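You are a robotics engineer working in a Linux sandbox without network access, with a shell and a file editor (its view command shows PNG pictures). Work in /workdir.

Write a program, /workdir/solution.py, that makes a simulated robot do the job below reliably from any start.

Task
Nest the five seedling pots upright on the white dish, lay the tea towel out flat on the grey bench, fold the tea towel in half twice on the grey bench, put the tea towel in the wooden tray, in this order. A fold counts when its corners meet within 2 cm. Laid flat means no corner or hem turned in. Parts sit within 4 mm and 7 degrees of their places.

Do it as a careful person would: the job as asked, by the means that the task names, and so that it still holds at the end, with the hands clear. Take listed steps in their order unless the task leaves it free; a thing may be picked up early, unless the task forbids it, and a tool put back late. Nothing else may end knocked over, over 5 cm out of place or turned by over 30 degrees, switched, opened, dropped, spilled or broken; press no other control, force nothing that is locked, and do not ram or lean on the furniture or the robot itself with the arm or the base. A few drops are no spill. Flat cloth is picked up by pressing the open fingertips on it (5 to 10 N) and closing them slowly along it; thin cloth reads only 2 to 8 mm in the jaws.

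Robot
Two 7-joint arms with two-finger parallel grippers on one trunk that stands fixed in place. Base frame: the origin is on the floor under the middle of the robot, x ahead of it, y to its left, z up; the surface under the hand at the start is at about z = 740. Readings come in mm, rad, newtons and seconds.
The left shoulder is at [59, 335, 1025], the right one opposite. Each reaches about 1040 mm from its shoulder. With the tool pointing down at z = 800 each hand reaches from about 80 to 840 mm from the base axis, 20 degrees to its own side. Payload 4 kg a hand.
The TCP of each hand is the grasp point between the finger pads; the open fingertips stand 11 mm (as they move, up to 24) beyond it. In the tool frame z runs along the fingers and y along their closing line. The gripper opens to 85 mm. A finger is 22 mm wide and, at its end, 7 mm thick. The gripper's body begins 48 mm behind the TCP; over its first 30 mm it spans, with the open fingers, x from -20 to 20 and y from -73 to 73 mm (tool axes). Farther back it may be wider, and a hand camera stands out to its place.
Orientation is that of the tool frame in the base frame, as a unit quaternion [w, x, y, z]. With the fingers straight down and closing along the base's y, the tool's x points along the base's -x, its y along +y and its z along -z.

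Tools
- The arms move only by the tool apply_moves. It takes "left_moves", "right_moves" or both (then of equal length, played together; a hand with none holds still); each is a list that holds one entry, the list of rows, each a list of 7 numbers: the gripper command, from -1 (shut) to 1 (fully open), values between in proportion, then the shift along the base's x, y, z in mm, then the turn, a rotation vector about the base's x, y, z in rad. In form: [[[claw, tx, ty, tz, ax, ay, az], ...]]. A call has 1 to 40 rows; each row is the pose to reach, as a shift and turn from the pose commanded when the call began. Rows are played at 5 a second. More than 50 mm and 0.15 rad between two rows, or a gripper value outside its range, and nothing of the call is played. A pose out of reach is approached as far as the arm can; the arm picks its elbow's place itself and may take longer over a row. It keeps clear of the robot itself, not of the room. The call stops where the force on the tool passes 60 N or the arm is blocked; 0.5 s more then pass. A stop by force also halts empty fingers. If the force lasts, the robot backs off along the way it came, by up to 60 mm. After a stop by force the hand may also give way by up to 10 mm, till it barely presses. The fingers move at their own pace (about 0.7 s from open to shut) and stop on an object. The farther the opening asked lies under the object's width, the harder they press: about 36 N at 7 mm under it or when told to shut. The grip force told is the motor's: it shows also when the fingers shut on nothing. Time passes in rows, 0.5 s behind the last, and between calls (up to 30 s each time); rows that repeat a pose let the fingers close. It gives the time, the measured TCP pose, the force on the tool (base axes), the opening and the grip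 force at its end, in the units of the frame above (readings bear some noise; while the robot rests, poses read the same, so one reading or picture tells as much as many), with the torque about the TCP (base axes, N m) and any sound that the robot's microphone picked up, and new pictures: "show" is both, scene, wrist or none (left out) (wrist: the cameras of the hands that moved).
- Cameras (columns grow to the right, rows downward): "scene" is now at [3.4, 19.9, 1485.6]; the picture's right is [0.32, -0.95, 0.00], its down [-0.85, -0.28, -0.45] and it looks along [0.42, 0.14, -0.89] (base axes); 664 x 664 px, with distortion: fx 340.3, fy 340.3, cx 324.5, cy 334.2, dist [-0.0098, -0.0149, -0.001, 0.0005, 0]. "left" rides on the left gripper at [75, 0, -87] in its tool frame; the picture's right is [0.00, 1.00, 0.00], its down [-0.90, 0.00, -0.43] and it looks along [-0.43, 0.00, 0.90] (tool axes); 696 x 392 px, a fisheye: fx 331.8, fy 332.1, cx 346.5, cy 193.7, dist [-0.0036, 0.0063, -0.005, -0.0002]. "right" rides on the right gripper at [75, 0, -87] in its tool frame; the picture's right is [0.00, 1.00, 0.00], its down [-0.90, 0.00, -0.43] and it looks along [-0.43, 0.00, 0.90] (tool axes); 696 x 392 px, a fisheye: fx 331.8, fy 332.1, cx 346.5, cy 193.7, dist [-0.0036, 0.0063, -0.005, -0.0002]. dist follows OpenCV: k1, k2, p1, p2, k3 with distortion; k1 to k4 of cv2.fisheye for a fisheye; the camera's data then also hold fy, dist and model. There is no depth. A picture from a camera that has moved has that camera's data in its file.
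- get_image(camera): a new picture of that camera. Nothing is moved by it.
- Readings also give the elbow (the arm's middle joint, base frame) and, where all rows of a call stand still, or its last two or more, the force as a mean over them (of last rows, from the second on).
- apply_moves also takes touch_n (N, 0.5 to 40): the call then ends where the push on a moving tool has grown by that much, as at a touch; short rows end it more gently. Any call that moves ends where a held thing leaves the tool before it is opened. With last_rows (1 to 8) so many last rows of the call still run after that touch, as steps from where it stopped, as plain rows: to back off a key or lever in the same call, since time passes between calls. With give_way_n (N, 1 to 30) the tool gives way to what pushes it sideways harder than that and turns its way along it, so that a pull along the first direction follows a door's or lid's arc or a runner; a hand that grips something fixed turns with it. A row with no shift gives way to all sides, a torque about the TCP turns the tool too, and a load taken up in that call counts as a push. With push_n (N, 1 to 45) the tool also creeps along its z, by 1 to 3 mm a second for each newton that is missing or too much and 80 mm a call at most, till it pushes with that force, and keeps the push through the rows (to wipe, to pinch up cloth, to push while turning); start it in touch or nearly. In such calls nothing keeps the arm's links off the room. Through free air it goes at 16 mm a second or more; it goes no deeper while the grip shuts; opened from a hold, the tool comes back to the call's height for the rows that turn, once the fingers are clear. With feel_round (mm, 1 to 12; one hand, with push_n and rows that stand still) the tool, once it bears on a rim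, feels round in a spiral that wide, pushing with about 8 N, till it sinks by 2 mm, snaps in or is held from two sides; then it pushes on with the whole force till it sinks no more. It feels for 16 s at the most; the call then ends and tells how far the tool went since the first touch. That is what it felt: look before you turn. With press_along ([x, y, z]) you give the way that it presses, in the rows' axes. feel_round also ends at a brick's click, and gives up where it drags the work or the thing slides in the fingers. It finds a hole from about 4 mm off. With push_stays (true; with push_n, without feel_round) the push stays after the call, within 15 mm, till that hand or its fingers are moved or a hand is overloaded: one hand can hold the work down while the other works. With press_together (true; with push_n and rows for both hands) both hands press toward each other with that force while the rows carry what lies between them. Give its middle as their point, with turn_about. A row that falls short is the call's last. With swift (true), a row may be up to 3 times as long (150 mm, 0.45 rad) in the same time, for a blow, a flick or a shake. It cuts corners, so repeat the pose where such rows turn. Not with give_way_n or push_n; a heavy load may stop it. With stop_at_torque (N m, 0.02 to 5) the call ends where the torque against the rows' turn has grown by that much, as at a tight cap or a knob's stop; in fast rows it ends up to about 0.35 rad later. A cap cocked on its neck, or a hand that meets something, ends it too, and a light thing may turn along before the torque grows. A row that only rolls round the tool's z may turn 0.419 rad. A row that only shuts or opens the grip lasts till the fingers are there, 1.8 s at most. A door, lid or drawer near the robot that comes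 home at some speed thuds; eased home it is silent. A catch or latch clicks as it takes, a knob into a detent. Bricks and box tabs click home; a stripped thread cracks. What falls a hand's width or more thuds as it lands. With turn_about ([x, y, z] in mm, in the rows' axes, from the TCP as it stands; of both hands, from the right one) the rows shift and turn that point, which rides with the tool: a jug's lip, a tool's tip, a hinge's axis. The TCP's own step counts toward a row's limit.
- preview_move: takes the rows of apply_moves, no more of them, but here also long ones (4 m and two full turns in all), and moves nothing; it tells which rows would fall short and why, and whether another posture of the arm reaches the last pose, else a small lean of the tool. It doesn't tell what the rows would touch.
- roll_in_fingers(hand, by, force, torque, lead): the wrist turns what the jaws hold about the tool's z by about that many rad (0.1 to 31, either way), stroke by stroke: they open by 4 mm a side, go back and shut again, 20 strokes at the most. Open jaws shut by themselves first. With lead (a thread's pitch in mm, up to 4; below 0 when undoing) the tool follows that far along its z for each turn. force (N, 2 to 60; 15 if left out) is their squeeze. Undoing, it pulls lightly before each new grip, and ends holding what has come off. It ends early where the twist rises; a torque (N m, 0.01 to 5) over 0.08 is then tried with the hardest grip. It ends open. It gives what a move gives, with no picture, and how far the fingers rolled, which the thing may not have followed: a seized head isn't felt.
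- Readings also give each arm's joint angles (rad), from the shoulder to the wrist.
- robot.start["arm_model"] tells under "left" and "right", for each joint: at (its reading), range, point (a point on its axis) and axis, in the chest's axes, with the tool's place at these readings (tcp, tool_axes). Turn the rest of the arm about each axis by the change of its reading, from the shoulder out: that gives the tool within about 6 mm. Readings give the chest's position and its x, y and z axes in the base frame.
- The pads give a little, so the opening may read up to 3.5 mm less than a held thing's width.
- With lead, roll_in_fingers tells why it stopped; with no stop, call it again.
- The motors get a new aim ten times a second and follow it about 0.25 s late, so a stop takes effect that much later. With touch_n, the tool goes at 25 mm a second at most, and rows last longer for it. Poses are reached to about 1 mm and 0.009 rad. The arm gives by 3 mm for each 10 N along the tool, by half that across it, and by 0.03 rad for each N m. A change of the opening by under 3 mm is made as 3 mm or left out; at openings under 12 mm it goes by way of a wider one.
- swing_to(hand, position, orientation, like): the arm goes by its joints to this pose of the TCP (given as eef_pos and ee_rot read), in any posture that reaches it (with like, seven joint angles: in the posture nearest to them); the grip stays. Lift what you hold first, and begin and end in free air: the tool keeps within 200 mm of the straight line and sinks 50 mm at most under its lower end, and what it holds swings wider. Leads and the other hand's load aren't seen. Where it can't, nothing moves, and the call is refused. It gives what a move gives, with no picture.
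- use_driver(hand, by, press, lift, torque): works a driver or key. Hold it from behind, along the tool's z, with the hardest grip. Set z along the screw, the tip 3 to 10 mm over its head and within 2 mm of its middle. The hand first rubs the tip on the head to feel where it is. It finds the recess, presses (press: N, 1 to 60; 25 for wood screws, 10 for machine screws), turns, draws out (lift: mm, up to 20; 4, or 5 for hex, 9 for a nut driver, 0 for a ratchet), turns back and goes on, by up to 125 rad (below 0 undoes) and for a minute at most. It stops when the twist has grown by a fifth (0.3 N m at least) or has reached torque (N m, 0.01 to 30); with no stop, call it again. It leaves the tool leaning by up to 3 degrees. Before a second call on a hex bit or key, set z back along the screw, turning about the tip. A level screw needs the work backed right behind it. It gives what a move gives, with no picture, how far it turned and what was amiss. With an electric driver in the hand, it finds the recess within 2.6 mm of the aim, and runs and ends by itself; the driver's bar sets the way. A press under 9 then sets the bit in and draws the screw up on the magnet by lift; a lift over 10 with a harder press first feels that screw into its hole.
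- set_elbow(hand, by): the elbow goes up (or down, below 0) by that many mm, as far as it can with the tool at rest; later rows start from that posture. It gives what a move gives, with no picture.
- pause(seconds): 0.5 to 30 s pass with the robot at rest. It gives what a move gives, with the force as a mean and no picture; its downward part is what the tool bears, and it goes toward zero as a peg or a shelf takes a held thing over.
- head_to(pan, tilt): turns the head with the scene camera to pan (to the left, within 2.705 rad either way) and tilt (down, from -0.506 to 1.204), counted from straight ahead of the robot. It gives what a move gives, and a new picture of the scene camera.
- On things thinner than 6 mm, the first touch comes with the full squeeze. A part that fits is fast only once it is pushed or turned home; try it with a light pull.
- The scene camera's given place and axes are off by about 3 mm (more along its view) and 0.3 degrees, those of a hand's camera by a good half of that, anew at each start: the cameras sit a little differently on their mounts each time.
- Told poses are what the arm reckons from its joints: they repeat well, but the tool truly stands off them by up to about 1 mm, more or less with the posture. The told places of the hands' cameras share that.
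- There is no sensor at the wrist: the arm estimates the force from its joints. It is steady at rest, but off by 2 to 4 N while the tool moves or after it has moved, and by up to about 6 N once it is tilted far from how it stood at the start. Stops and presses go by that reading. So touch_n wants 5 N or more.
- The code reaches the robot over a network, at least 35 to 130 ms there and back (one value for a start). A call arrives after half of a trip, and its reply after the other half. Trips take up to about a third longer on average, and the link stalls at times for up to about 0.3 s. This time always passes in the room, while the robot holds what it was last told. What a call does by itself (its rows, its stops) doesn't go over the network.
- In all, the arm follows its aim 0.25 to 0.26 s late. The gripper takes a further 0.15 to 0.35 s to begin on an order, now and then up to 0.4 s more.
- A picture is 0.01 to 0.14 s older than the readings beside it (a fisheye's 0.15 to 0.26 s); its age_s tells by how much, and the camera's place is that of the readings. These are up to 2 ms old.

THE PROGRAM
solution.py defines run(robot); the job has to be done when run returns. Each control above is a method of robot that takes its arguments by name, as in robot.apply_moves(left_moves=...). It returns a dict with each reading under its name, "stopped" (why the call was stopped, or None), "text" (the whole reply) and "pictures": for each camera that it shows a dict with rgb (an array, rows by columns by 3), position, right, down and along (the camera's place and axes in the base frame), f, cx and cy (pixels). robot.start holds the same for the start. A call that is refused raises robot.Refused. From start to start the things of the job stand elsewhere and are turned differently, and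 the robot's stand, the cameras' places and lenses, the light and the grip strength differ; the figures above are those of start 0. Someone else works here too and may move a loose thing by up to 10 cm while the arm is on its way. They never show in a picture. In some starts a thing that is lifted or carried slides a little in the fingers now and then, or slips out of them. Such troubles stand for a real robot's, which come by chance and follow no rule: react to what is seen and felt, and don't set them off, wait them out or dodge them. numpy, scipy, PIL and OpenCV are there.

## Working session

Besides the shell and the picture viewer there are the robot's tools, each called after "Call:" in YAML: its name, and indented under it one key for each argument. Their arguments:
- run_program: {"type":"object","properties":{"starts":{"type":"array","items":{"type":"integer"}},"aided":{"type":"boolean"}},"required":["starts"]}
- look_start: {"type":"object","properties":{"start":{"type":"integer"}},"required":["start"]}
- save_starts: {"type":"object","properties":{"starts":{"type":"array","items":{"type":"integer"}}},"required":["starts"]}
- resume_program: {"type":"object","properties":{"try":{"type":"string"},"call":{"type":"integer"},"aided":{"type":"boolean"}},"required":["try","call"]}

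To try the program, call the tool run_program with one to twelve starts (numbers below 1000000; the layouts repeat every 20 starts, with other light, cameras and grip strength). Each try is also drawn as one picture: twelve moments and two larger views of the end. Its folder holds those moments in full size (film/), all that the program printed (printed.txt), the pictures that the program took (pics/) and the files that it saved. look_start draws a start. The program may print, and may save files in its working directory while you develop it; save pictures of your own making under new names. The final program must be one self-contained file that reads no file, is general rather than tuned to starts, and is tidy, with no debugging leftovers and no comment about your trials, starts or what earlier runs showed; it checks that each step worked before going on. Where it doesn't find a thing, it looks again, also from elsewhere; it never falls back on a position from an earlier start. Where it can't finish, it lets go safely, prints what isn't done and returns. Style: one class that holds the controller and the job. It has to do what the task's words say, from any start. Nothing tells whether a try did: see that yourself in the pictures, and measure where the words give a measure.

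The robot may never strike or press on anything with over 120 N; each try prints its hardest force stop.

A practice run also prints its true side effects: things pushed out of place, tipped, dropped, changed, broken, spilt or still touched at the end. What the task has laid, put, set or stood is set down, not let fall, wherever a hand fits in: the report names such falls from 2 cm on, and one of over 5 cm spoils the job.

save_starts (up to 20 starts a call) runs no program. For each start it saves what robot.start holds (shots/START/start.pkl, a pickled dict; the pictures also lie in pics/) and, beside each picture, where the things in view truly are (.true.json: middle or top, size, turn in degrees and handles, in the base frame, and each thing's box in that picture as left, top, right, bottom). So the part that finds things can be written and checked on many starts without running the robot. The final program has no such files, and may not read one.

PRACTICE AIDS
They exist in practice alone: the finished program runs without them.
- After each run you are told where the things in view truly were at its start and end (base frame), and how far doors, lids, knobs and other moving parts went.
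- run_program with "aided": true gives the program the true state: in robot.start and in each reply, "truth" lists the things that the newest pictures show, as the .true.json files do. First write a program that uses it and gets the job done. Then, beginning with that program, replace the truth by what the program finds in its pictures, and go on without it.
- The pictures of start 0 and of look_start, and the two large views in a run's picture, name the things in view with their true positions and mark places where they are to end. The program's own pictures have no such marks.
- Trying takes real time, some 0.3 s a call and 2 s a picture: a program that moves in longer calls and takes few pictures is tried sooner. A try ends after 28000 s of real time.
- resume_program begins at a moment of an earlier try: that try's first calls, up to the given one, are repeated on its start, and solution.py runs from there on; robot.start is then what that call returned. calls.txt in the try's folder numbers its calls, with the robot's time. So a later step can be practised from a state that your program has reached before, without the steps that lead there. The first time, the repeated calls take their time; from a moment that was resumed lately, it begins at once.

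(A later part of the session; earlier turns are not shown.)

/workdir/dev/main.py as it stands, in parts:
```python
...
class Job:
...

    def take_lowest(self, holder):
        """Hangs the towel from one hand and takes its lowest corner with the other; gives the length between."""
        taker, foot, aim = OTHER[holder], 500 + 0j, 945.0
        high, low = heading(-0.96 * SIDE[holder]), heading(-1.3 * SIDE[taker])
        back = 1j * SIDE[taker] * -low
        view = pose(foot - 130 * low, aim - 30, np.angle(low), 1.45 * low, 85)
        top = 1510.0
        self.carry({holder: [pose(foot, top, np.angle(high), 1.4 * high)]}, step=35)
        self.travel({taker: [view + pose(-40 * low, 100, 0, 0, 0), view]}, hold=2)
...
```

```bash
cd /workdir; for s in 0 1 2 3 4 5; do echo == $s; sed -n '/grab_heap/,/Traceback/p' runs/011_start$s/log.txt | grep -v 'lowest_blue -> None' | sed 's/ F\[[^]]*\]//g; s/take_lowest/tl/g; s/\.0//g' | grep -v '^[0-9]*s/[0-9]* tl_4[78][0-9] ' | cut -c1-170 | tail -28; done
```

```text
== 0
    s018_tl_478_right [[476, 39, 1029], [511, -69, 1037], [470, -74, 1126], [476, 36, 1253]] open 08
    s019_tl_478_right [[476, 39, 945], [512, -68, 953], [470, -74, 1042], [476, 36, 1169]] open 08
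      lowest_blue -> (477.7, 66, 958.5)
    s020_tl_487_right [[476, 39, 945], [511, -69, 953], [470, -74, 1042], [476, 36, 1169]] open 08
      lowest_blue -> (472.7, 18.9, 957)
      crossing -> ((483.3, 39.8, 952.3), 0.26)
120s/313 tl_491 | r 488.7+58.9j z959 gap 85.3 gf 0 
    s021_tl_492_right [[479, 42, 945], [557, -1, 978], [490, -23, 1037], [476, 36, 1169]] open 07
126s/341 tl_493 | r 488.5+57.7j z958.9 gap 2.3 gf 7 
    s022_tl_494_right [[486, 50, 948], [546, -12, 964], [489, -24, 1037], [476, 36, 1169]] open 07
129s/366 hand_over_504 | l 500+98.5j z1081.2 gap 5.2 gf 36 | r 498.5-58j z1205.1 gap 2.3 gf 6 
132s/375 hand_over_506 | l 499.7+98.5j z1081.1 gap 85.3 gf 0 
133s/381 hand_over_507 | l 500.7+241.7j z1088.2 gap 85.3 gf 0 
    s023_tl_478_left [[491, -14, 1507], [525, 62, 1093], [466, 80, 962], [457, 11, 1238]] open 07
      lowest_blue -> (464, -10, 990)
    s024_tl_478_left [[491, -14, 1463], [525, 59, 1048], [467, 76, 917], [457, 9, 1193]] open 07
      lowest_blue -> (467.2, -9.16, 925.5)
    s025_tl_487_left [[491, -14, 1463], [530, 56, 1048], [470, 75, 917], [456, 8, 1193]] open 07
      lowest_blue -> (500.7, 0.46, 922.5)
      crossing -> ((458.2, 61.6, 948.2), 0.98)
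143s/411 tl_491 | l 463.6+43.2j z954.6 gap 85.3 gf 0 
    s026_tl_492_left [[491, -14, 1463], [526, 57, 1047], [474, 58, 915], [454, 1, 1194]] open 06
149s/426 tl_493 | l 463.6+43.5j z954.8 gap 2.9 gf 5 
    s027_tl_494_left [[491, -14, 1463], [523, 58, 1048], [462, 69, 918], [457, 3, 1193]] open 06
154s/444 lay_diagonal_518 | l 539.3+509.5j z1128.8 gap 3.2 gf 6 | r 539.8+15.6j z1129.8 gap 2.3 gf 6 
    s028_lay_diagonal_519_scene [[540, 1, 1138], [593, 395, 889], [524, 549, 1118], [543, 181, 886]] open 0.18
155s/449 lay_diagonal_520 | l 539.3+509.3j z1128.7 gap 3.2 gf 5 MISS 431 | r 556.7+14.9j z1117.4 gap 2.3 gf 6 MISS 434 
Traceback (most recent call last):
== 1
      lowest_blue -> (456.1, 29.9, 958.5)
      crossing -> ((455, 27.2, 958.2), 0.83)
133s/321 tl_491 | r 460.1+44.4j z965.7 gap 85.1 gf 0 
    s021_tl_492_right [[448, 33, 952], [520, -24, 1037], [538, -71, 1044], [477, 37, 1173]] open 08
136s/339 tl_493 | r 459.9+45.4j z965.6 gap 2 gf 26 
    s022_tl_494_right [[459, 40, 952], [519, -24, 1037], [539, -70, 1044], [477, 37, 1173]] open 08
139s/362 hand_over_504 | l 500.4+98.7j z1082.1 gap 5.9 gf 11 | r 499.8-59.7j z1202.4 gap 2 gf 26 
142s/371 hand_over_506 | l 500.2+98.2j z1082 gap 85.1 gf 0 
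143s/375 hand_over_507 | l 499.6+241.7j z1088.5 gap 85.1 gf 0 
    s023_tl_478_left [[498, -3, 1496], [591, 38, 1100], [488, -13, 970], [496, 15, 1227]] open 08
      lowest_blue -> (498.8, -0.33, 1002)
    s024_tl_478_left [[498, -4, 1439], [592, 34, 1043], [488, -16, 913], [496, 13, 1170]] open 08
      lowest_blue -> (497.2, -0.77, 946.5)
    s025_tl_487_left [[498, -4, 1439], [592, 34, 1043], [488, -14, 913], [496, 14, 1170]] open 08
      lowest_blue -> (496.7, -2.28, 943.5)
      crossing -> ((498.2, -4.58, 944.2), 1.31)
154s/406 tl_491 | l 503.2-23.3j z950.9 gap 85.1 gf 0 
    s026_tl_492_left [[497, -4, 1440], [593, 36, 1044], [488, -17, 914], [497, 11, 1171]] open 08
157s/418 tl_493 | l 502.8-22.9j z950.9 gap 2 gf 25 
    s027_tl_494_left [[497, -3, 1440], [591, 33, 1044], [493, -27, 916], [496, 15, 1171]] open 08
161s/437 hand_over_504 | r 500.7-99.8j z1079.9 gap 1.5 gf 26 | l 500.1+60.9j z1378.3 gap 2 gf 25 
163s/443 hand_over_506 | r 500.8-99.8j z1080.1 gap 85.1 gf 0 
164s/447 hand_over_507 | r 499.5-239.2j z1090.2 gap 85.1 gf 0 
    s028_tl_478_right [[523, 15, 1046], [566, -29, 1370], [505, -2, 1473], [487, 42, 1193]] open 07
    s029_tl_478_right [[520, 12, 960], [565, -29, 1284], [506, -2, 1388], [484, 40, 1108]] open 07
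      lowest_blue -> (512.1, -3.32, 969)
    s030_tl_487_right [[520, 14, 961], [565, -30, 1284], [506, -2, 1388], [484, 40, 1108]] open 07
Traceback (most recent call last):
== 2
195s/533 tl_493 | l 439.4+1j z945.6 gap 2.4 gf 34 
    s037_tl_494_left [[484, -23, 1421], [475, 86, 1019], [433, 16, 885], [516, -19, 1157]] open 07
199s/555 hand_over_504 | r 499.6-100.2j z1080.2 gap 1.5 gf 35 | l 499.3+60.1j z1366.7 gap 2.4 gf 34 
201s/561 hand_over_506 | r 499.7-100.4j z1079.6 gap 85.2 gf 0 
202s/565 hand_over_507 | r 499.6-239.8j z1090.9 gap 85.2 gf 0 
    s038_tl_478_right [[421, -17, 1054], [512, -16, 1327], [498, 12, 1450], [464, 63, 1122]] open 07
    s039_tl_478_right [[422, -12, 968], [512, -17, 1241], [498, 12, 1364], [463, 63, 1036]] open 07
      lowest_blue -> (427.7, 20.2, 961.5)
    s040_tl_487_right [[424, -12, 967], [512, -17, 1241], [498, 12, 1364], [463, 62, 1036]] open 07
      lowest_blue -> (448.8, 35.3, 958.5)
      crossing -> ((429.2, -17.4, 968.1), 0.24)
212s/595 tl_491 | r 434.5-0.4j z975.2 gap 85.2 gf 0 
    s041_tl_492_right [[424, -13, 967], [512, -16, 1241], [498, 12, 1364], [462, 62, 1036]] open 07
218s/609 tl_493 | r 434.6-0.7j z974.9 gap 2.4 gf 9 
    s042_tl_494_right [[433, -4, 969], [512, -16, 1241], [498, 12, 1364], [463, 63, 1036]] open 07
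221s/625 hand_over_504 | l 500+99.5j z1080.7 gap 2.4 gf 34 | r 499.7-60.1j z1350.5 gap 2.4 gf 9 
223s/630 hand_over_506 | l 500.6+99.9j z1080.5 gap 85.2 gf 0 
224s/634 hand_over_507 | l 500+240j z1089.8 gap 85.2 gf 0 
227s/641 lay_diagonal_518 | l 539.4+462.1j z1130.4 gap 85.2 gf 0 | r 540.3+28.2j z1129.6 gap 2.4 gf 9 
    s043_lay_diagonal_519_scene [[539, 22, 1127], [568, 5, 741], [446, -56, 741], [551, 19, 837]] open 0.11
232s/657 lay_diagonal_520 | l 260.3+461j z799.9 gap 85.2 gf 0 | r 259.6+26.6j z800.6 gap 2 gf 9 
233s/659 lay_diagonal_522 | l 260.5+460.7j z780.2 gap 85.2 gf 0 
234s/662 lay_diagonal_523 | l 260.5+460.7j z780.3 gap 60.4 gf 0 
235s/665 lay_diagonal_524 | l 259.6+511.1j z929.7 gap 60.4 gf 0 
239s/673 pinch_peak_531 | l 528.2+191.9j z929.6 gap 84.8 gf 0 
    s044_pinch_peak_532_left [[259, 20, 803], [564, -10, 741], [445, -56, 741], [531, 41, 756]] open 0.22
      find_stripes -> (551+93.5j, <80, 0.52)
Traceback (most recent call last):
== 3
165s/452 hand_over_507 | r 500.4-239.4j z1090.4 gap 85.2 gf 0 
    s028_tl_478_right [[544, -67, 1051], [457, 39, 1320], [506, -11, 1452], [545, 73, 1131]] open 0.1
    s029_tl_478_right [[547, -66, 966], [457, 37, 1235], [506, -11, 1366], [544, 72, 1045]] open 0.1
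    s030_tl_478_right [[545, -67, 881], [459, 40, 1151], [506, -11, 1282], [544, 74, 961]] open 0.1
      lowest_blue -> (551.2, -14.4, 894)
    s031_tl_487_right [[546, -65, 881], [456, 41, 1150], [506, -11, 1282], [546, 72, 960]] open 0.1
      lowest_blue -> (562.4, -43, 876)
      crossing -> ((511.9, -82.7, 919.1), 10.2)
177s/490 tl_491 | r 516.6-64.6j z926.9 gap 85.2 gf 0 
    s032_tl_492_right [[546, -65, 881], [457, 41, 1151], [506, -11, 1282], [545, 73, 960]] open 0.1
179s/496 tl_493 | r 516.2-64.9j z926.3 gap 1.7 gf 31 
    s033_tl_494_right [[530, -51, 880], [457, 40, 1150], [506, -11, 1282], [548, 72, 960]] open 09
184s/509 hand_over_504 | l 499.6+99.4j z1080.8 gap 2.4 gf 9 | r 500.4-60.1j z1330.9 gap 1.7 gf 30 
186s/513 hand_over_506 | l 499.7+99.4j z1080.7 gap 85.2 gf 0 
187s/516 hand_over_507 | l 499.4+240.3j z1090.3 gap 85.2 gf 0 
    s034_tl_478_left [[504, 24, 1466], [518, -81, 1152], [511, 40, 1028], [484, -56, 1219]] open 09
    s035_tl_478_left [[505, 24, 1381], [516, -80, 1067], [510, 38, 943], [484, -56, 1134]] open 09
      lowest_blue -> (544.4, 12, 970.5)
    s036_tl_478_left [[505, 24, 1356], [514, -80, 1041], [509, 38, 918], [485, -57, 1109]] open 09
      lowest_blue -> (542.3, 11.5, 942)
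    s037_tl_487_left [[504, 24, 1356], [516, -79, 1041], [509, 39, 918], [485, -56, 1108]] open 09
      lowest_blue -> (541.1, 28.2, 946.5)
      crossing -> ((528, 40.9, 950.5), 0.12)
198s/552 tl_491 | l 533+22.5j z957.2 gap 85.2 gf 0 
    s038_tl_492_left [[505, 24, 1356], [517, -80, 1042], [517, 26, 917], [485, -58, 1108]] open 09
201s/559 tl_493 | l 533+23.2j z957.3 gap 0 gf 18 
    s039_tl_494_left [[505, 24, 1356], [513, -78, 1041], [518, 21, 916], [485, -56, 1108]] open 09
Traceback (most recent call last):
== 4
    s014_grab_heap_460_scene [[466, 305, 741], [388, 156, 743], [527, 67, 741], [435, 152, 816]] open 0.2
96s/155 grab_heap_463 | l 452.5+140.6j z829.5 gap 60.1 gf 0 
100s/168 grab_heap_464 | l 452.6+140.6j z740.2 gap 60.1 gf 1 STOP stopped in row 20 (left hand): the force on the tool changed by as much as was asked; the 
104s/186 grab_heap_465 | l 454.5+141j z744.9 gap 7.1 gf 13 
107s/207 grab_heap_466 | l 452.4+141.8j z1147.3 gap 5.2 gf 23 
    s015_tl_478_right [[502, 39, 1282], [504, -81, 1281], [465, -61, 1367], [474, 38, 1510]] open 08
    s016_tl_478_right [[503, 40, 1198], [508, -80, 1195], [467, -60, 1282], [474, 38, 1425]] open 08
    s017_tl_478_right [[502, 40, 1114], [507, -81, 1112], [467, -60, 1198], [474, 38, 1341]] open 08
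    s018_tl_478_right [[502, 40, 1028], [506, -81, 1026], [467, -61, 1113], [474, 38, 1256]] open 08
    s019_tl_478_right [[503, 41, 943], [506, -80, 941], [467, -61, 1028], [475, 38, 1171]] open 08
      lowest_blue -> (542.1, -11.8, 951)
    s020_tl_487_right [[503, 40, 943], [504, -81, 941], [466, -61, 1028], [475, 38, 1171]] open 08
      lowest_blue -> (486.9, 95, 954)
      crossing -> ((847.4, 607.7, 806.5), 7.95)
129s/345 tl_491 | r 737.4+409.1j z846.1 gap 85.3 gf 0 MISS 247 
Traceback (most recent call last):
== 5
134s/376 hand_over_507 | l 498.5+241.6j z1087.2 gap 85.2 gf 0 
    s023_tl_478_left [[494, -9, 1499], [459, 22, 1081], [457, 25, 969], [461, -13, 1245]] open 07
      lowest_blue -> (449.9, -13.9, 1002)
    s024_tl_478_left [[494, -9, 1443], [457, 21, 1024], [457, 23, 912], [460, -13, 1188]] open 07
      lowest_blue -> (452.4, -13.2, 931.5)
    s025_tl_487_left [[494, -9, 1443], [458, 20, 1024], [459, 22, 912], [460, -14, 1188]] open 07
      lowest_blue -> (478.4, -14.8, 930)
      crossing -> ((449.2, 39.5, 947.8), 0.44)
144s/403 tl_491 | l 454.3+21.4j z954.4 gap 85.2 gf 0 
    s026_tl_492_left [[494, -9, 1442], [458, 20, 1024], [458, 23, 912], [460, -13, 1188]] open 07
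146s/411 tl_493 | l 454.2+21.4j z954.6 gap 1.6 gf 42 
    s027_tl_494_left [[494, -9, 1443], [456, 12, 1024], [455, 10, 912], [463, -14, 1187]] open 07
149s/427 hand_over_504 | r 500.2-100.3j z1079.5 gap 1.9 gf 42 | l 499.2+60j z1378.3 gap 1.6 gf 42 
151s/432 hand_over_506 | r 500.6-100.4j z1079.4 gap 85.2 gf 0 
152s/436 hand_over_507 | r 499.6-239.8j z1090.8 gap 85.2 gf 0 
    s028_tl_478_right [[562, -10, 1021], [558, 3, 1235], [506, -14, 1468], [474, -34, 1152]] open 08
    s029_tl_478_right [[561, -11, 936], [559, 5, 1150], [506, -13, 1383], [474, -35, 1067]] open 08
      lowest_blue -> (541.6, -11.8, 975)
    s030_tl_478_right [[561, -11, 906], [559, 4, 1120], [505, -13, 1353], [472, -34, 1037]] open 08
      lowest_blue -> (541.1, -11.7, 943.5)
    s031_tl_487_right [[561, -11, 906], [559, 5, 1120], [505, -14, 1353], [473, -34, 1037]] open 08
      lowest_blue -> (536.8, -25.5, 916.5)
      crossing -> ((518.4, -48.1, 940.8), 13.8)
163s/469 tl_491 | r 523.4-30.3j z947 gap 85.2 gf 0 
    s032_tl_492_right [[561, -11, 906], [559, 4, 1120], [506, -13, 1353], [473, -34, 1037]] open 08
165s/474 tl_493 | r 523.2-30.5j z947.2 gap 0 gf 34 
    s033_tl_494_right [[560, -11, 906], [558, 4, 1120], [505, -13, 1353], [474, -34, 1037]] open 08
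Traceback (most recent call last):
```

```bash
cd /workdir && wc -l dev/*.py && sed -n 1,330p dev/main.py
```

```text
  150 dev/base.py
    6 dev/build.py
   31 dev/col.py
   67 dev/dry.py
   46 dev/e1.py
   25 dev/e2.py
   20 dev/e3.py
   31 dev/e4.py
   40 dev/e5.py
   41 dev/e6.py
   36 dev/e7.py
  130 dev/e8.py
   61 dev/geo.py
   11 dev/lanes.py
  703 dev/main.py
   16 dev/meas.py
   20 dev/sheet.py
   27 dev/space.py
   19 dev/t_pots.py
   86 dev/wrap.py
   15 dev/x1.py
 1581 total
"""Nest the seedling pots on the dish, lay the tea towel flat, fold it twice and put it in the tray.

Places and directions in a plane are complex numbers, x + iy in the base frame. A hand's pose is the
place and height of its shut fingertips, the bearing of its camera, its lean and its opening.
"""
import cv2
import numpy as np
from scipy import ndimage, optimize
from scipy.spatial.transform import Rotation

HANDS = ("left", "right")
OTHER = {"left": "right", "right": "left"}
SIDE = {"left": 1, "right": -1}
INWARD = {"left": -np.pi / 2, "right": np.pi / 2}
SHOULDER = {"left": 59 + 335j, "right": 59 - 335j}
SHOULDER_Z = 1025.0
TIP = 24.0
WRIST = 334.0
BENCH = 740.0

POT_RADIUS, POT_HEIGHT, POT_PITCH, POTS = 29.0, 56.0, 18.0, 5
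DISH_RADIUS, DISH_HEIGHT, DISH_FLOOR = 37.0, 12.0, 4.0
LENGTH, WIDTH = 492.0, 340.0
STRIPES, PERIOD, BAND = 10, 49.2, 13.0


class Trouble(Exception):
    """A step did not work."""


def pose(at=np.nan, z=np.nan, yaw=np.nan, lean=np.nan, gap=np.nan):
    """A way point; what is left out stays as it is."""
    return np.array([at, z, yaw, lean, gap], complex)


def heading(angle):
    return np.exp(1j * angle)


def unit(vector):
    return vector / max(abs(vector), 1e-9)


def tilt(lean):
    return Rotation.from_rotvec([lean.imag, -lean.real, 0])


def tool_frame(way):
    """The TCP and the rotation of a pose."""
    turn = tilt(way[3]) * Rotation.from_euler("xz", [np.pi, way[2].real])
    return np.array([way[0].real, way[0].imag, way[1].real]) - turn.apply([0, 0, TIP]), turn


def level(z):
    """The map from places to points of a level plane."""
    return lambda at: np.stack([at.real, at.imag, np.full(np.shape(at), float(z))], -1)


def upright(foot, along):
    """The map from (length + i height) to points of an upright plane."""
    return lambda at: np.stack([foot.real + along.real * at.real, foot.imag + along.imag * at.real, at.imag], -1)


def grid(u0, u1, v0, v1, step):
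    return np.arange(u0, u1 + 0.01, step)[:, None] + 1j * np.arange(v0, v1 + 0.01, step)


def project(pic, points):
    rel = points - pic["position"]
    x, y, z = rel @ pic["right"], rel @ pic["down"], rel @ pic["along"]
    k = pic["dist"]
    if pic["model"] == "fisheye":
        r = np.hypot(x, y) + 1e-9
        t = np.arctan2(r, z)
        scale = t * np.polyval([k[3], k[2], k[1], k[0], 1], t * t) / r
        u, v = x * scale, y * scale
    else:
        a, b = x / np.maximum(z, 1e-3), y / np.maximum(z, 1e-3)
        r2 = np.minimum(a * a + b * b, 2.5)
        scale = np.polyval([k[4], k[1], k[0], 1], r2)
        u = a * scale + 2 * k[2] * a * b + k[3] * (r2 + 2 * a * a)
        v = b * scale + k[2] * (r2 + 2 * b * b) + 2 * k[3] * a * b
    return np.clip(pic["f"] * u + pic["cx"], -9, 9999), np.clip(pic["fy"] * v + pic["cy"], -9, 9999)


def sample(pic, layer, points):
    """A layer of the picture at a 2-D array of points; NaN where they are out of view."""
    u, v = project(pic, points)
    return cv2.remap(pic[layer], u.astype(np.float32), v.astype(np.float32), cv2.INTER_LINEAR, borderValue=np.nan)


def with_layers(pic):
    """Adds colour layers that are measured against the bench, so light and colour cast drop out."""
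    pic = dict(pic, colour=cv2.GaussianBlur(np.asarray(pic["rgb"], np.float32), (0, 0), 0.6) + 4)
    seen = sample(pic, "colour", level(BENCH)(grid(220, 900, -400, 750, 12))).reshape(-1, 3)
    seen = seen[np.all(seen > 0, axis=1)]
    if len(seen) < 50:
        seen = pic["colour"].reshape(-1, 3)
    white = np.median(seen[seen.min(1) >= np.median(seen.min(1))], 0)
    red, green, blue = np.moveaxis(pic["colour"] / white, 2, 0).astype(np.float32)
    dark = np.maximum(red, blue) < 0.22
    pic["light"] = np.log((red + green + blue) / 3)
    pic["red"] = np.log(red / green)
    pic["yellow"] = np.log(green / blue)
    pic["blue"] = np.where(dark, np.nan, np.clip((1 - red / blue) / 0.55, 0, 1)).astype(np.float32)
    return pic


def camera_place(pic):
    return complex(*pic["position"][:2])


def fit_rim(pic, layer, guess, z, radius, spread):
    """Fits a circle to where a layer falls off, on the side away from the camera.

    Gives its centre, the height at which it has the known radius, and the share of it that fits.
    """
    centre, size = guess, radius
    for reach in (8, 4):
        rays = unit(centre - camera_place(pic)) * heading(np.linspace(-spread, spread, 60))
        steps = size + np.arange(-reach, reach, 0.25)
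        values = sample(pic, layer, level(z)(centre + rays[:, None] * steps))
        if layer == "red":
            values = np.minimum(values, 0.55)
        fall = -ndimage.gaussian_filter1d(np.nan_to_num(values, nan=9), 3, axis=1, order=1)
        edge = centre + rays * steps[fall.argmax(1)]
        fit = optimize.least_squares(lambda p: abs(edge - p[0] - 1j * p[1]) - p[2],
                                     [centre.real, centre.imag, size], loss="cauchy", f_scale=0.5)
        centre, size = complex(*fit.x[:2]), fit.x[2]
    scale = radius / size
    good = (abs(fit.fun) < 1.0) & (fall.max(1) > 0.003)
    return (camera_place(pic) + (centre - camera_place(pic)) * scale,
            pic["position"][2] + (z - pic["position"][2]) * scale, good.mean())


def ring(inner, outer, step):
    half = step * np.ceil(outer / step)
    r = abs(grid(-half, half, -half, half, step))
    mask = ((r >= inner) & (r <= outer)).astype(np.float32)
    return mask / mask.sum()


def find_pots(pic, z):
    """Places of the pot rims that show at a height."""
    cells = grid(170, 900, -450, 900, 2.0)
    clay = (sample(pic, "red", level(z)(cells)) > 0.45).astype(np.float32)
    inside = cv2.filter2D(clay, -1, ring(0, POT_RADIUS - 2, 2.0))
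    score = inside - 0.6 * cv2.filter2D(clay, -1, ring(POT_RADIUS + 1, POT_RADIUS + 7, 2.0))
    pots = []
    while score.max() > 0.55:
        pots.append(cells.flat[score.argmax()])
        score[abs(cells - pots[-1]) < 1.8 * POT_RADIUS] = 0
    return pots


def find_dish(pic, around, reach):
    """The best match for a colourless disc that is lighter than its surround all the way round."""
    cells = around + grid(-reach - 45, reach + 45, -reach - 45, reach + 45, 1.5)
    points = level(BENCH + DISH_HEIGHT)(cells)
    light = sample(pic, "light", points)
    plain = (abs(sample(pic, "red", points)) < 0.15) & (light > -0.8)
    light = cv2.GaussianBlur(np.where(plain, light, np.nan), (0, 0), 0.8)
    steps = []
    for ray in heading(np.arange(24) * np.pi / 12):
        inner, outer = (ray * r / 1.5 for r in (DISH_RADIUS - 3, DISH_RADIUS + 3))
        steps.append(np.roll(light, (-round(inner.real), -round(inner.imag)), (0, 1))
                     - np.roll(light, (-round(outer.real), -round(outer.imag)), (0, 1)))
    score = np.clip(np.nan_to_num(steps), -0.1, 0.06).mean(0) / 0.06
    score[cv2.filter2D(plain.astype(np.float32), -1, ring(0, DISH_RADIUS - 4, 1.5)) < 0.9] = 0
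    score[abs(cells - around) > reach] = 0
    return cells.flat[score.argmax()], score.max()


def stripe_depth(at, count, width):
    """How far inside the stripes a place is; the first stripe runs from 0 to i * width."""
    nearest = np.clip(np.round(at.real / PERIOD), 0, count - 1) * PERIOD
    return np.minimum(BAND / 2 - abs(at.real - nearest), abs(width) / 2 - abs(at.imag - width / 2))


def find_stripes(pic, plane, count, width, window, guess, reach, angles):
    """Fits the part of the stripe pattern inside a window.

    Gives the end of the first stripe, the direction across the stripes, and how well they fit (0 to 1).
    """
    step = 3.0
    cells = grid(*window, step)
    middle = cells.mean()
    pattern = np.clip(stripe_depth(cells, count, width) / 2, -1, 1).astype(np.float32)
    reach = step * round(reach / step)
    wide = grid(window[0] - reach, window[1] + reach, window[2] - reach, window[3] + reach, step)
    best = (-np.inf,)
    for angle in angles:
        blue = np.nan_to_num(sample(pic, "blue", plane(guess + heading(angle) * (wide - middle))))
        _, score, _, (j, i) = cv2.minMaxLoc(cv2.matchTemplate(blue, pattern, cv2.TM_CCORR))
        if score > best[0]:
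            best = score, guess + heading(angle) * (wide[i, j] - cells[0, 0]), angle
    cells = grid(*window, 1.5)
    depth = stripe_depth(cells, count, width)
    pattern = np.clip(depth / 2, -1, 1)
    arm = abs(cells[0, 0] - middle)

    def seen(p):
        return np.nan_to_num(sample(pic, "blue", plane(complex(p[0], p[1]) + heading(p[2] / arm) * (cells - middle))))

    start = np.array([best[1].real, best[1].imag, best[2] * arm])
    fit = optimize.minimize(lambda p: -(seen(p) * pattern).mean(), start, method="Nelder-Mead",
                            options=dict(initial_simplex=start + np.vstack([np.zeros(3), 3 * np.eye(3)]), xatol=0.2))
    blue = seen(fit.x) > 0.5
    quality = blue[depth > 2.5].mean() - blue[depth < -3].sum() / (depth > 0).sum()
    axis = heading(fit.x[2] / arm)
    return complex(*fit.x[:2]) - axis * middle, axis, quality


def lowest_blue(pic, foot, top):
    """The ray to the lowest blue of a cloth that hangs over a place, or None."""
    plane = upright(foot, 1j * unit(foot - camera_place(pic)))
    cells = grid(-170, 170, BENCH + 40, top, 1.5)
    blue = ndimage.binary_opening(sample(pic, "blue", plane(cells)) > 0.5, np.ones((2, 2)))
    if blue.sum() < 12:
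        return None
    spots = cells[blue]
    bottom = np.sort(spots.imag)[2]
    return plane(np.array(spots.real[spots.imag < bottom + 15].mean() + 1j * bottom))


def crossing(eyes, points):
    """The point nearest to the rays from eyes through points, and how far it is off them."""
    rays = [(p - e) / np.linalg.norm(p - e) for e, p in zip(eyes, points)]
    across = [np.eye(3) - np.outer(r, r) for r in rays]
    point = np.linalg.solve(sum(across), sum(a @ e for a, e in zip(across, eyes)))
    return point, max(np.linalg.norm(a @ (point - e)) for a, e in zip(across, eyes))


class Job:
    def __init__(self, robot):
        self.robot = robot
        self.now = robot.start
        self.yaw = {hand: np.pi for hand in HANDS}
        self.gap = {hand: 85.0 for hand in HANDS}
        self.nested = 0

    # Moving and looking

    def state(self, hand):
        w, x, y, z = self.now[hand + "_ee_rot"]
        turn = Rotation.from_quat([x, y, z, w])
        axis = turn.apply([0, 0, 1])
        tip = np.array(self.now[hand + "_eef_pos"]) + TIP * axis
        lean = unit(complex(*axis[:2])) * np.arccos(np.clip(-axis[2], -1, 1))
        side = complex(*(tilt(lean).inv() * turn).apply([1, 0, 0])[:2])
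        self.yaw[hand] += np.angle(side / heading(self.yaw[hand]))
        return pose(complex(*tip[:2]), tip[2], self.yaw[hand], lean, self.gap[hand])

    def place(self, hand):
        return self.state(hand)[0]

    def height(self, hand):
        return self.state(hand)[1].real

    def opening(self, hand):
        return self.now[hand + "_finger_gap"]

    def move(self, ways, step=44.0, hold=0, **options):
        """Takes the hands together through their way points; False where the robot stopped early."""
        goals, legs = {hand: self.state(hand) for hand in ways}, []
        for k in range(max(map(len, ways.values()))):
            points = {hand: way[min(k, len(way) - 1)] for hand, way in ways.items()}
            goals = {hand: np.where(np.isnan(points[hand]), goals[hand], points[hand]) for hand in ways}
            legs.append(goals)
        while legs:
            rows = [{hand: self.state(hand) for hand in ways}]
            while legs and len(rows) <= 34:
                here, there = rows[-1], legs[0]
                change = [abs(there[hand] - here[hand]) for hand in ways]
                count = int(np.ceil(max(max(np.hypot(c[0], c[1]) / step, (c[2] + c[3]) / 0.14, 1) for c in change)))
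                fits = min(count, 35 - len(rows))
                rows += [{hand: here[hand] + (there[hand] - here[hand]) * (k + 1) / count for hand in ways}
                         for k in range(fits)]
                if fits == count:
                    legs.pop(0)
            if not self.play(rows + ([] if legs else rows[-1:] * hold), options):
                return False
            if legs and self.miss(rows[-1]) > 40:
                raise Trouble("a pose is out of reach")
        if not options and self.miss(goals) > 25:
            raise Trouble("a pose is out of reach")
        return True

    def play(self, rows, options):
        moves = {}
        for hand in rows[0]:
            start, facing = tool_frame(rows[0][hand])
            lines = []
            for row in rows[1:]:
                tcp, turn = tool_frame(row[hand])
                claw = np.clip(row[hand][4].real / 42.5 - 1, -1, 1)
                lines.append([float(x) for x in (claw, *(tcp - start), *(turn * facing.inv()).as_rotvec())])
            moves[hand + "_moves"] = [lines]
        self.now = self.robot.apply_moves(**moves, **options)
        for hand, last in rows[-1].items():
            self.gap[hand] = last[4].real
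            self.yaw[hand] = (self.yaw[hand] + last[2].real) / 2
        return not self.now["stopped"]

    def miss(self, goals):
        return max(np.hypot(*abs(self.state(hand) - goal)[:2]) for hand, goal in goals.items())

    def go(self, hand, *way, **options):
        return self.move({hand: way}, **options)

    def travel(self, ways, **options):
        """A move that nothing should stop."""
        if not self.move(ways, **options):
            raise Trouble(self.now["stopped"])

    def look(self, camera):
        return with_layers(self.robot.get_image(camera=camera)["pictures"][camera])

    def lean_for(self, hand, at, z, toward, lean=0):
        """Adds to a lean the least in one direction with which a hand reaches a place."""
        for angle in sorted(np.arange(-10, 20) * 0.05, key=abs):
            total = lean + angle * toward
            wrist = at - WRIST * np.sin(abs(total)) * unit(total) - SHOULDER[hand]
            if 262 < np.hypot(abs(wrist), z + WRIST * np.cos(abs(total)) - SHOULDER_Z) < 715:
                return total
        raise Trouble("a place is out of reach")

    def over(self, hand, at, z, yaw, gap=np.nan, lean=0):
        """A pose whose closing line stays level, leaning as far as the reach needs."""
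        return pose(at, z, yaw, self.lean_for(hand, at, z, heading(yaw), lean), gap)
```

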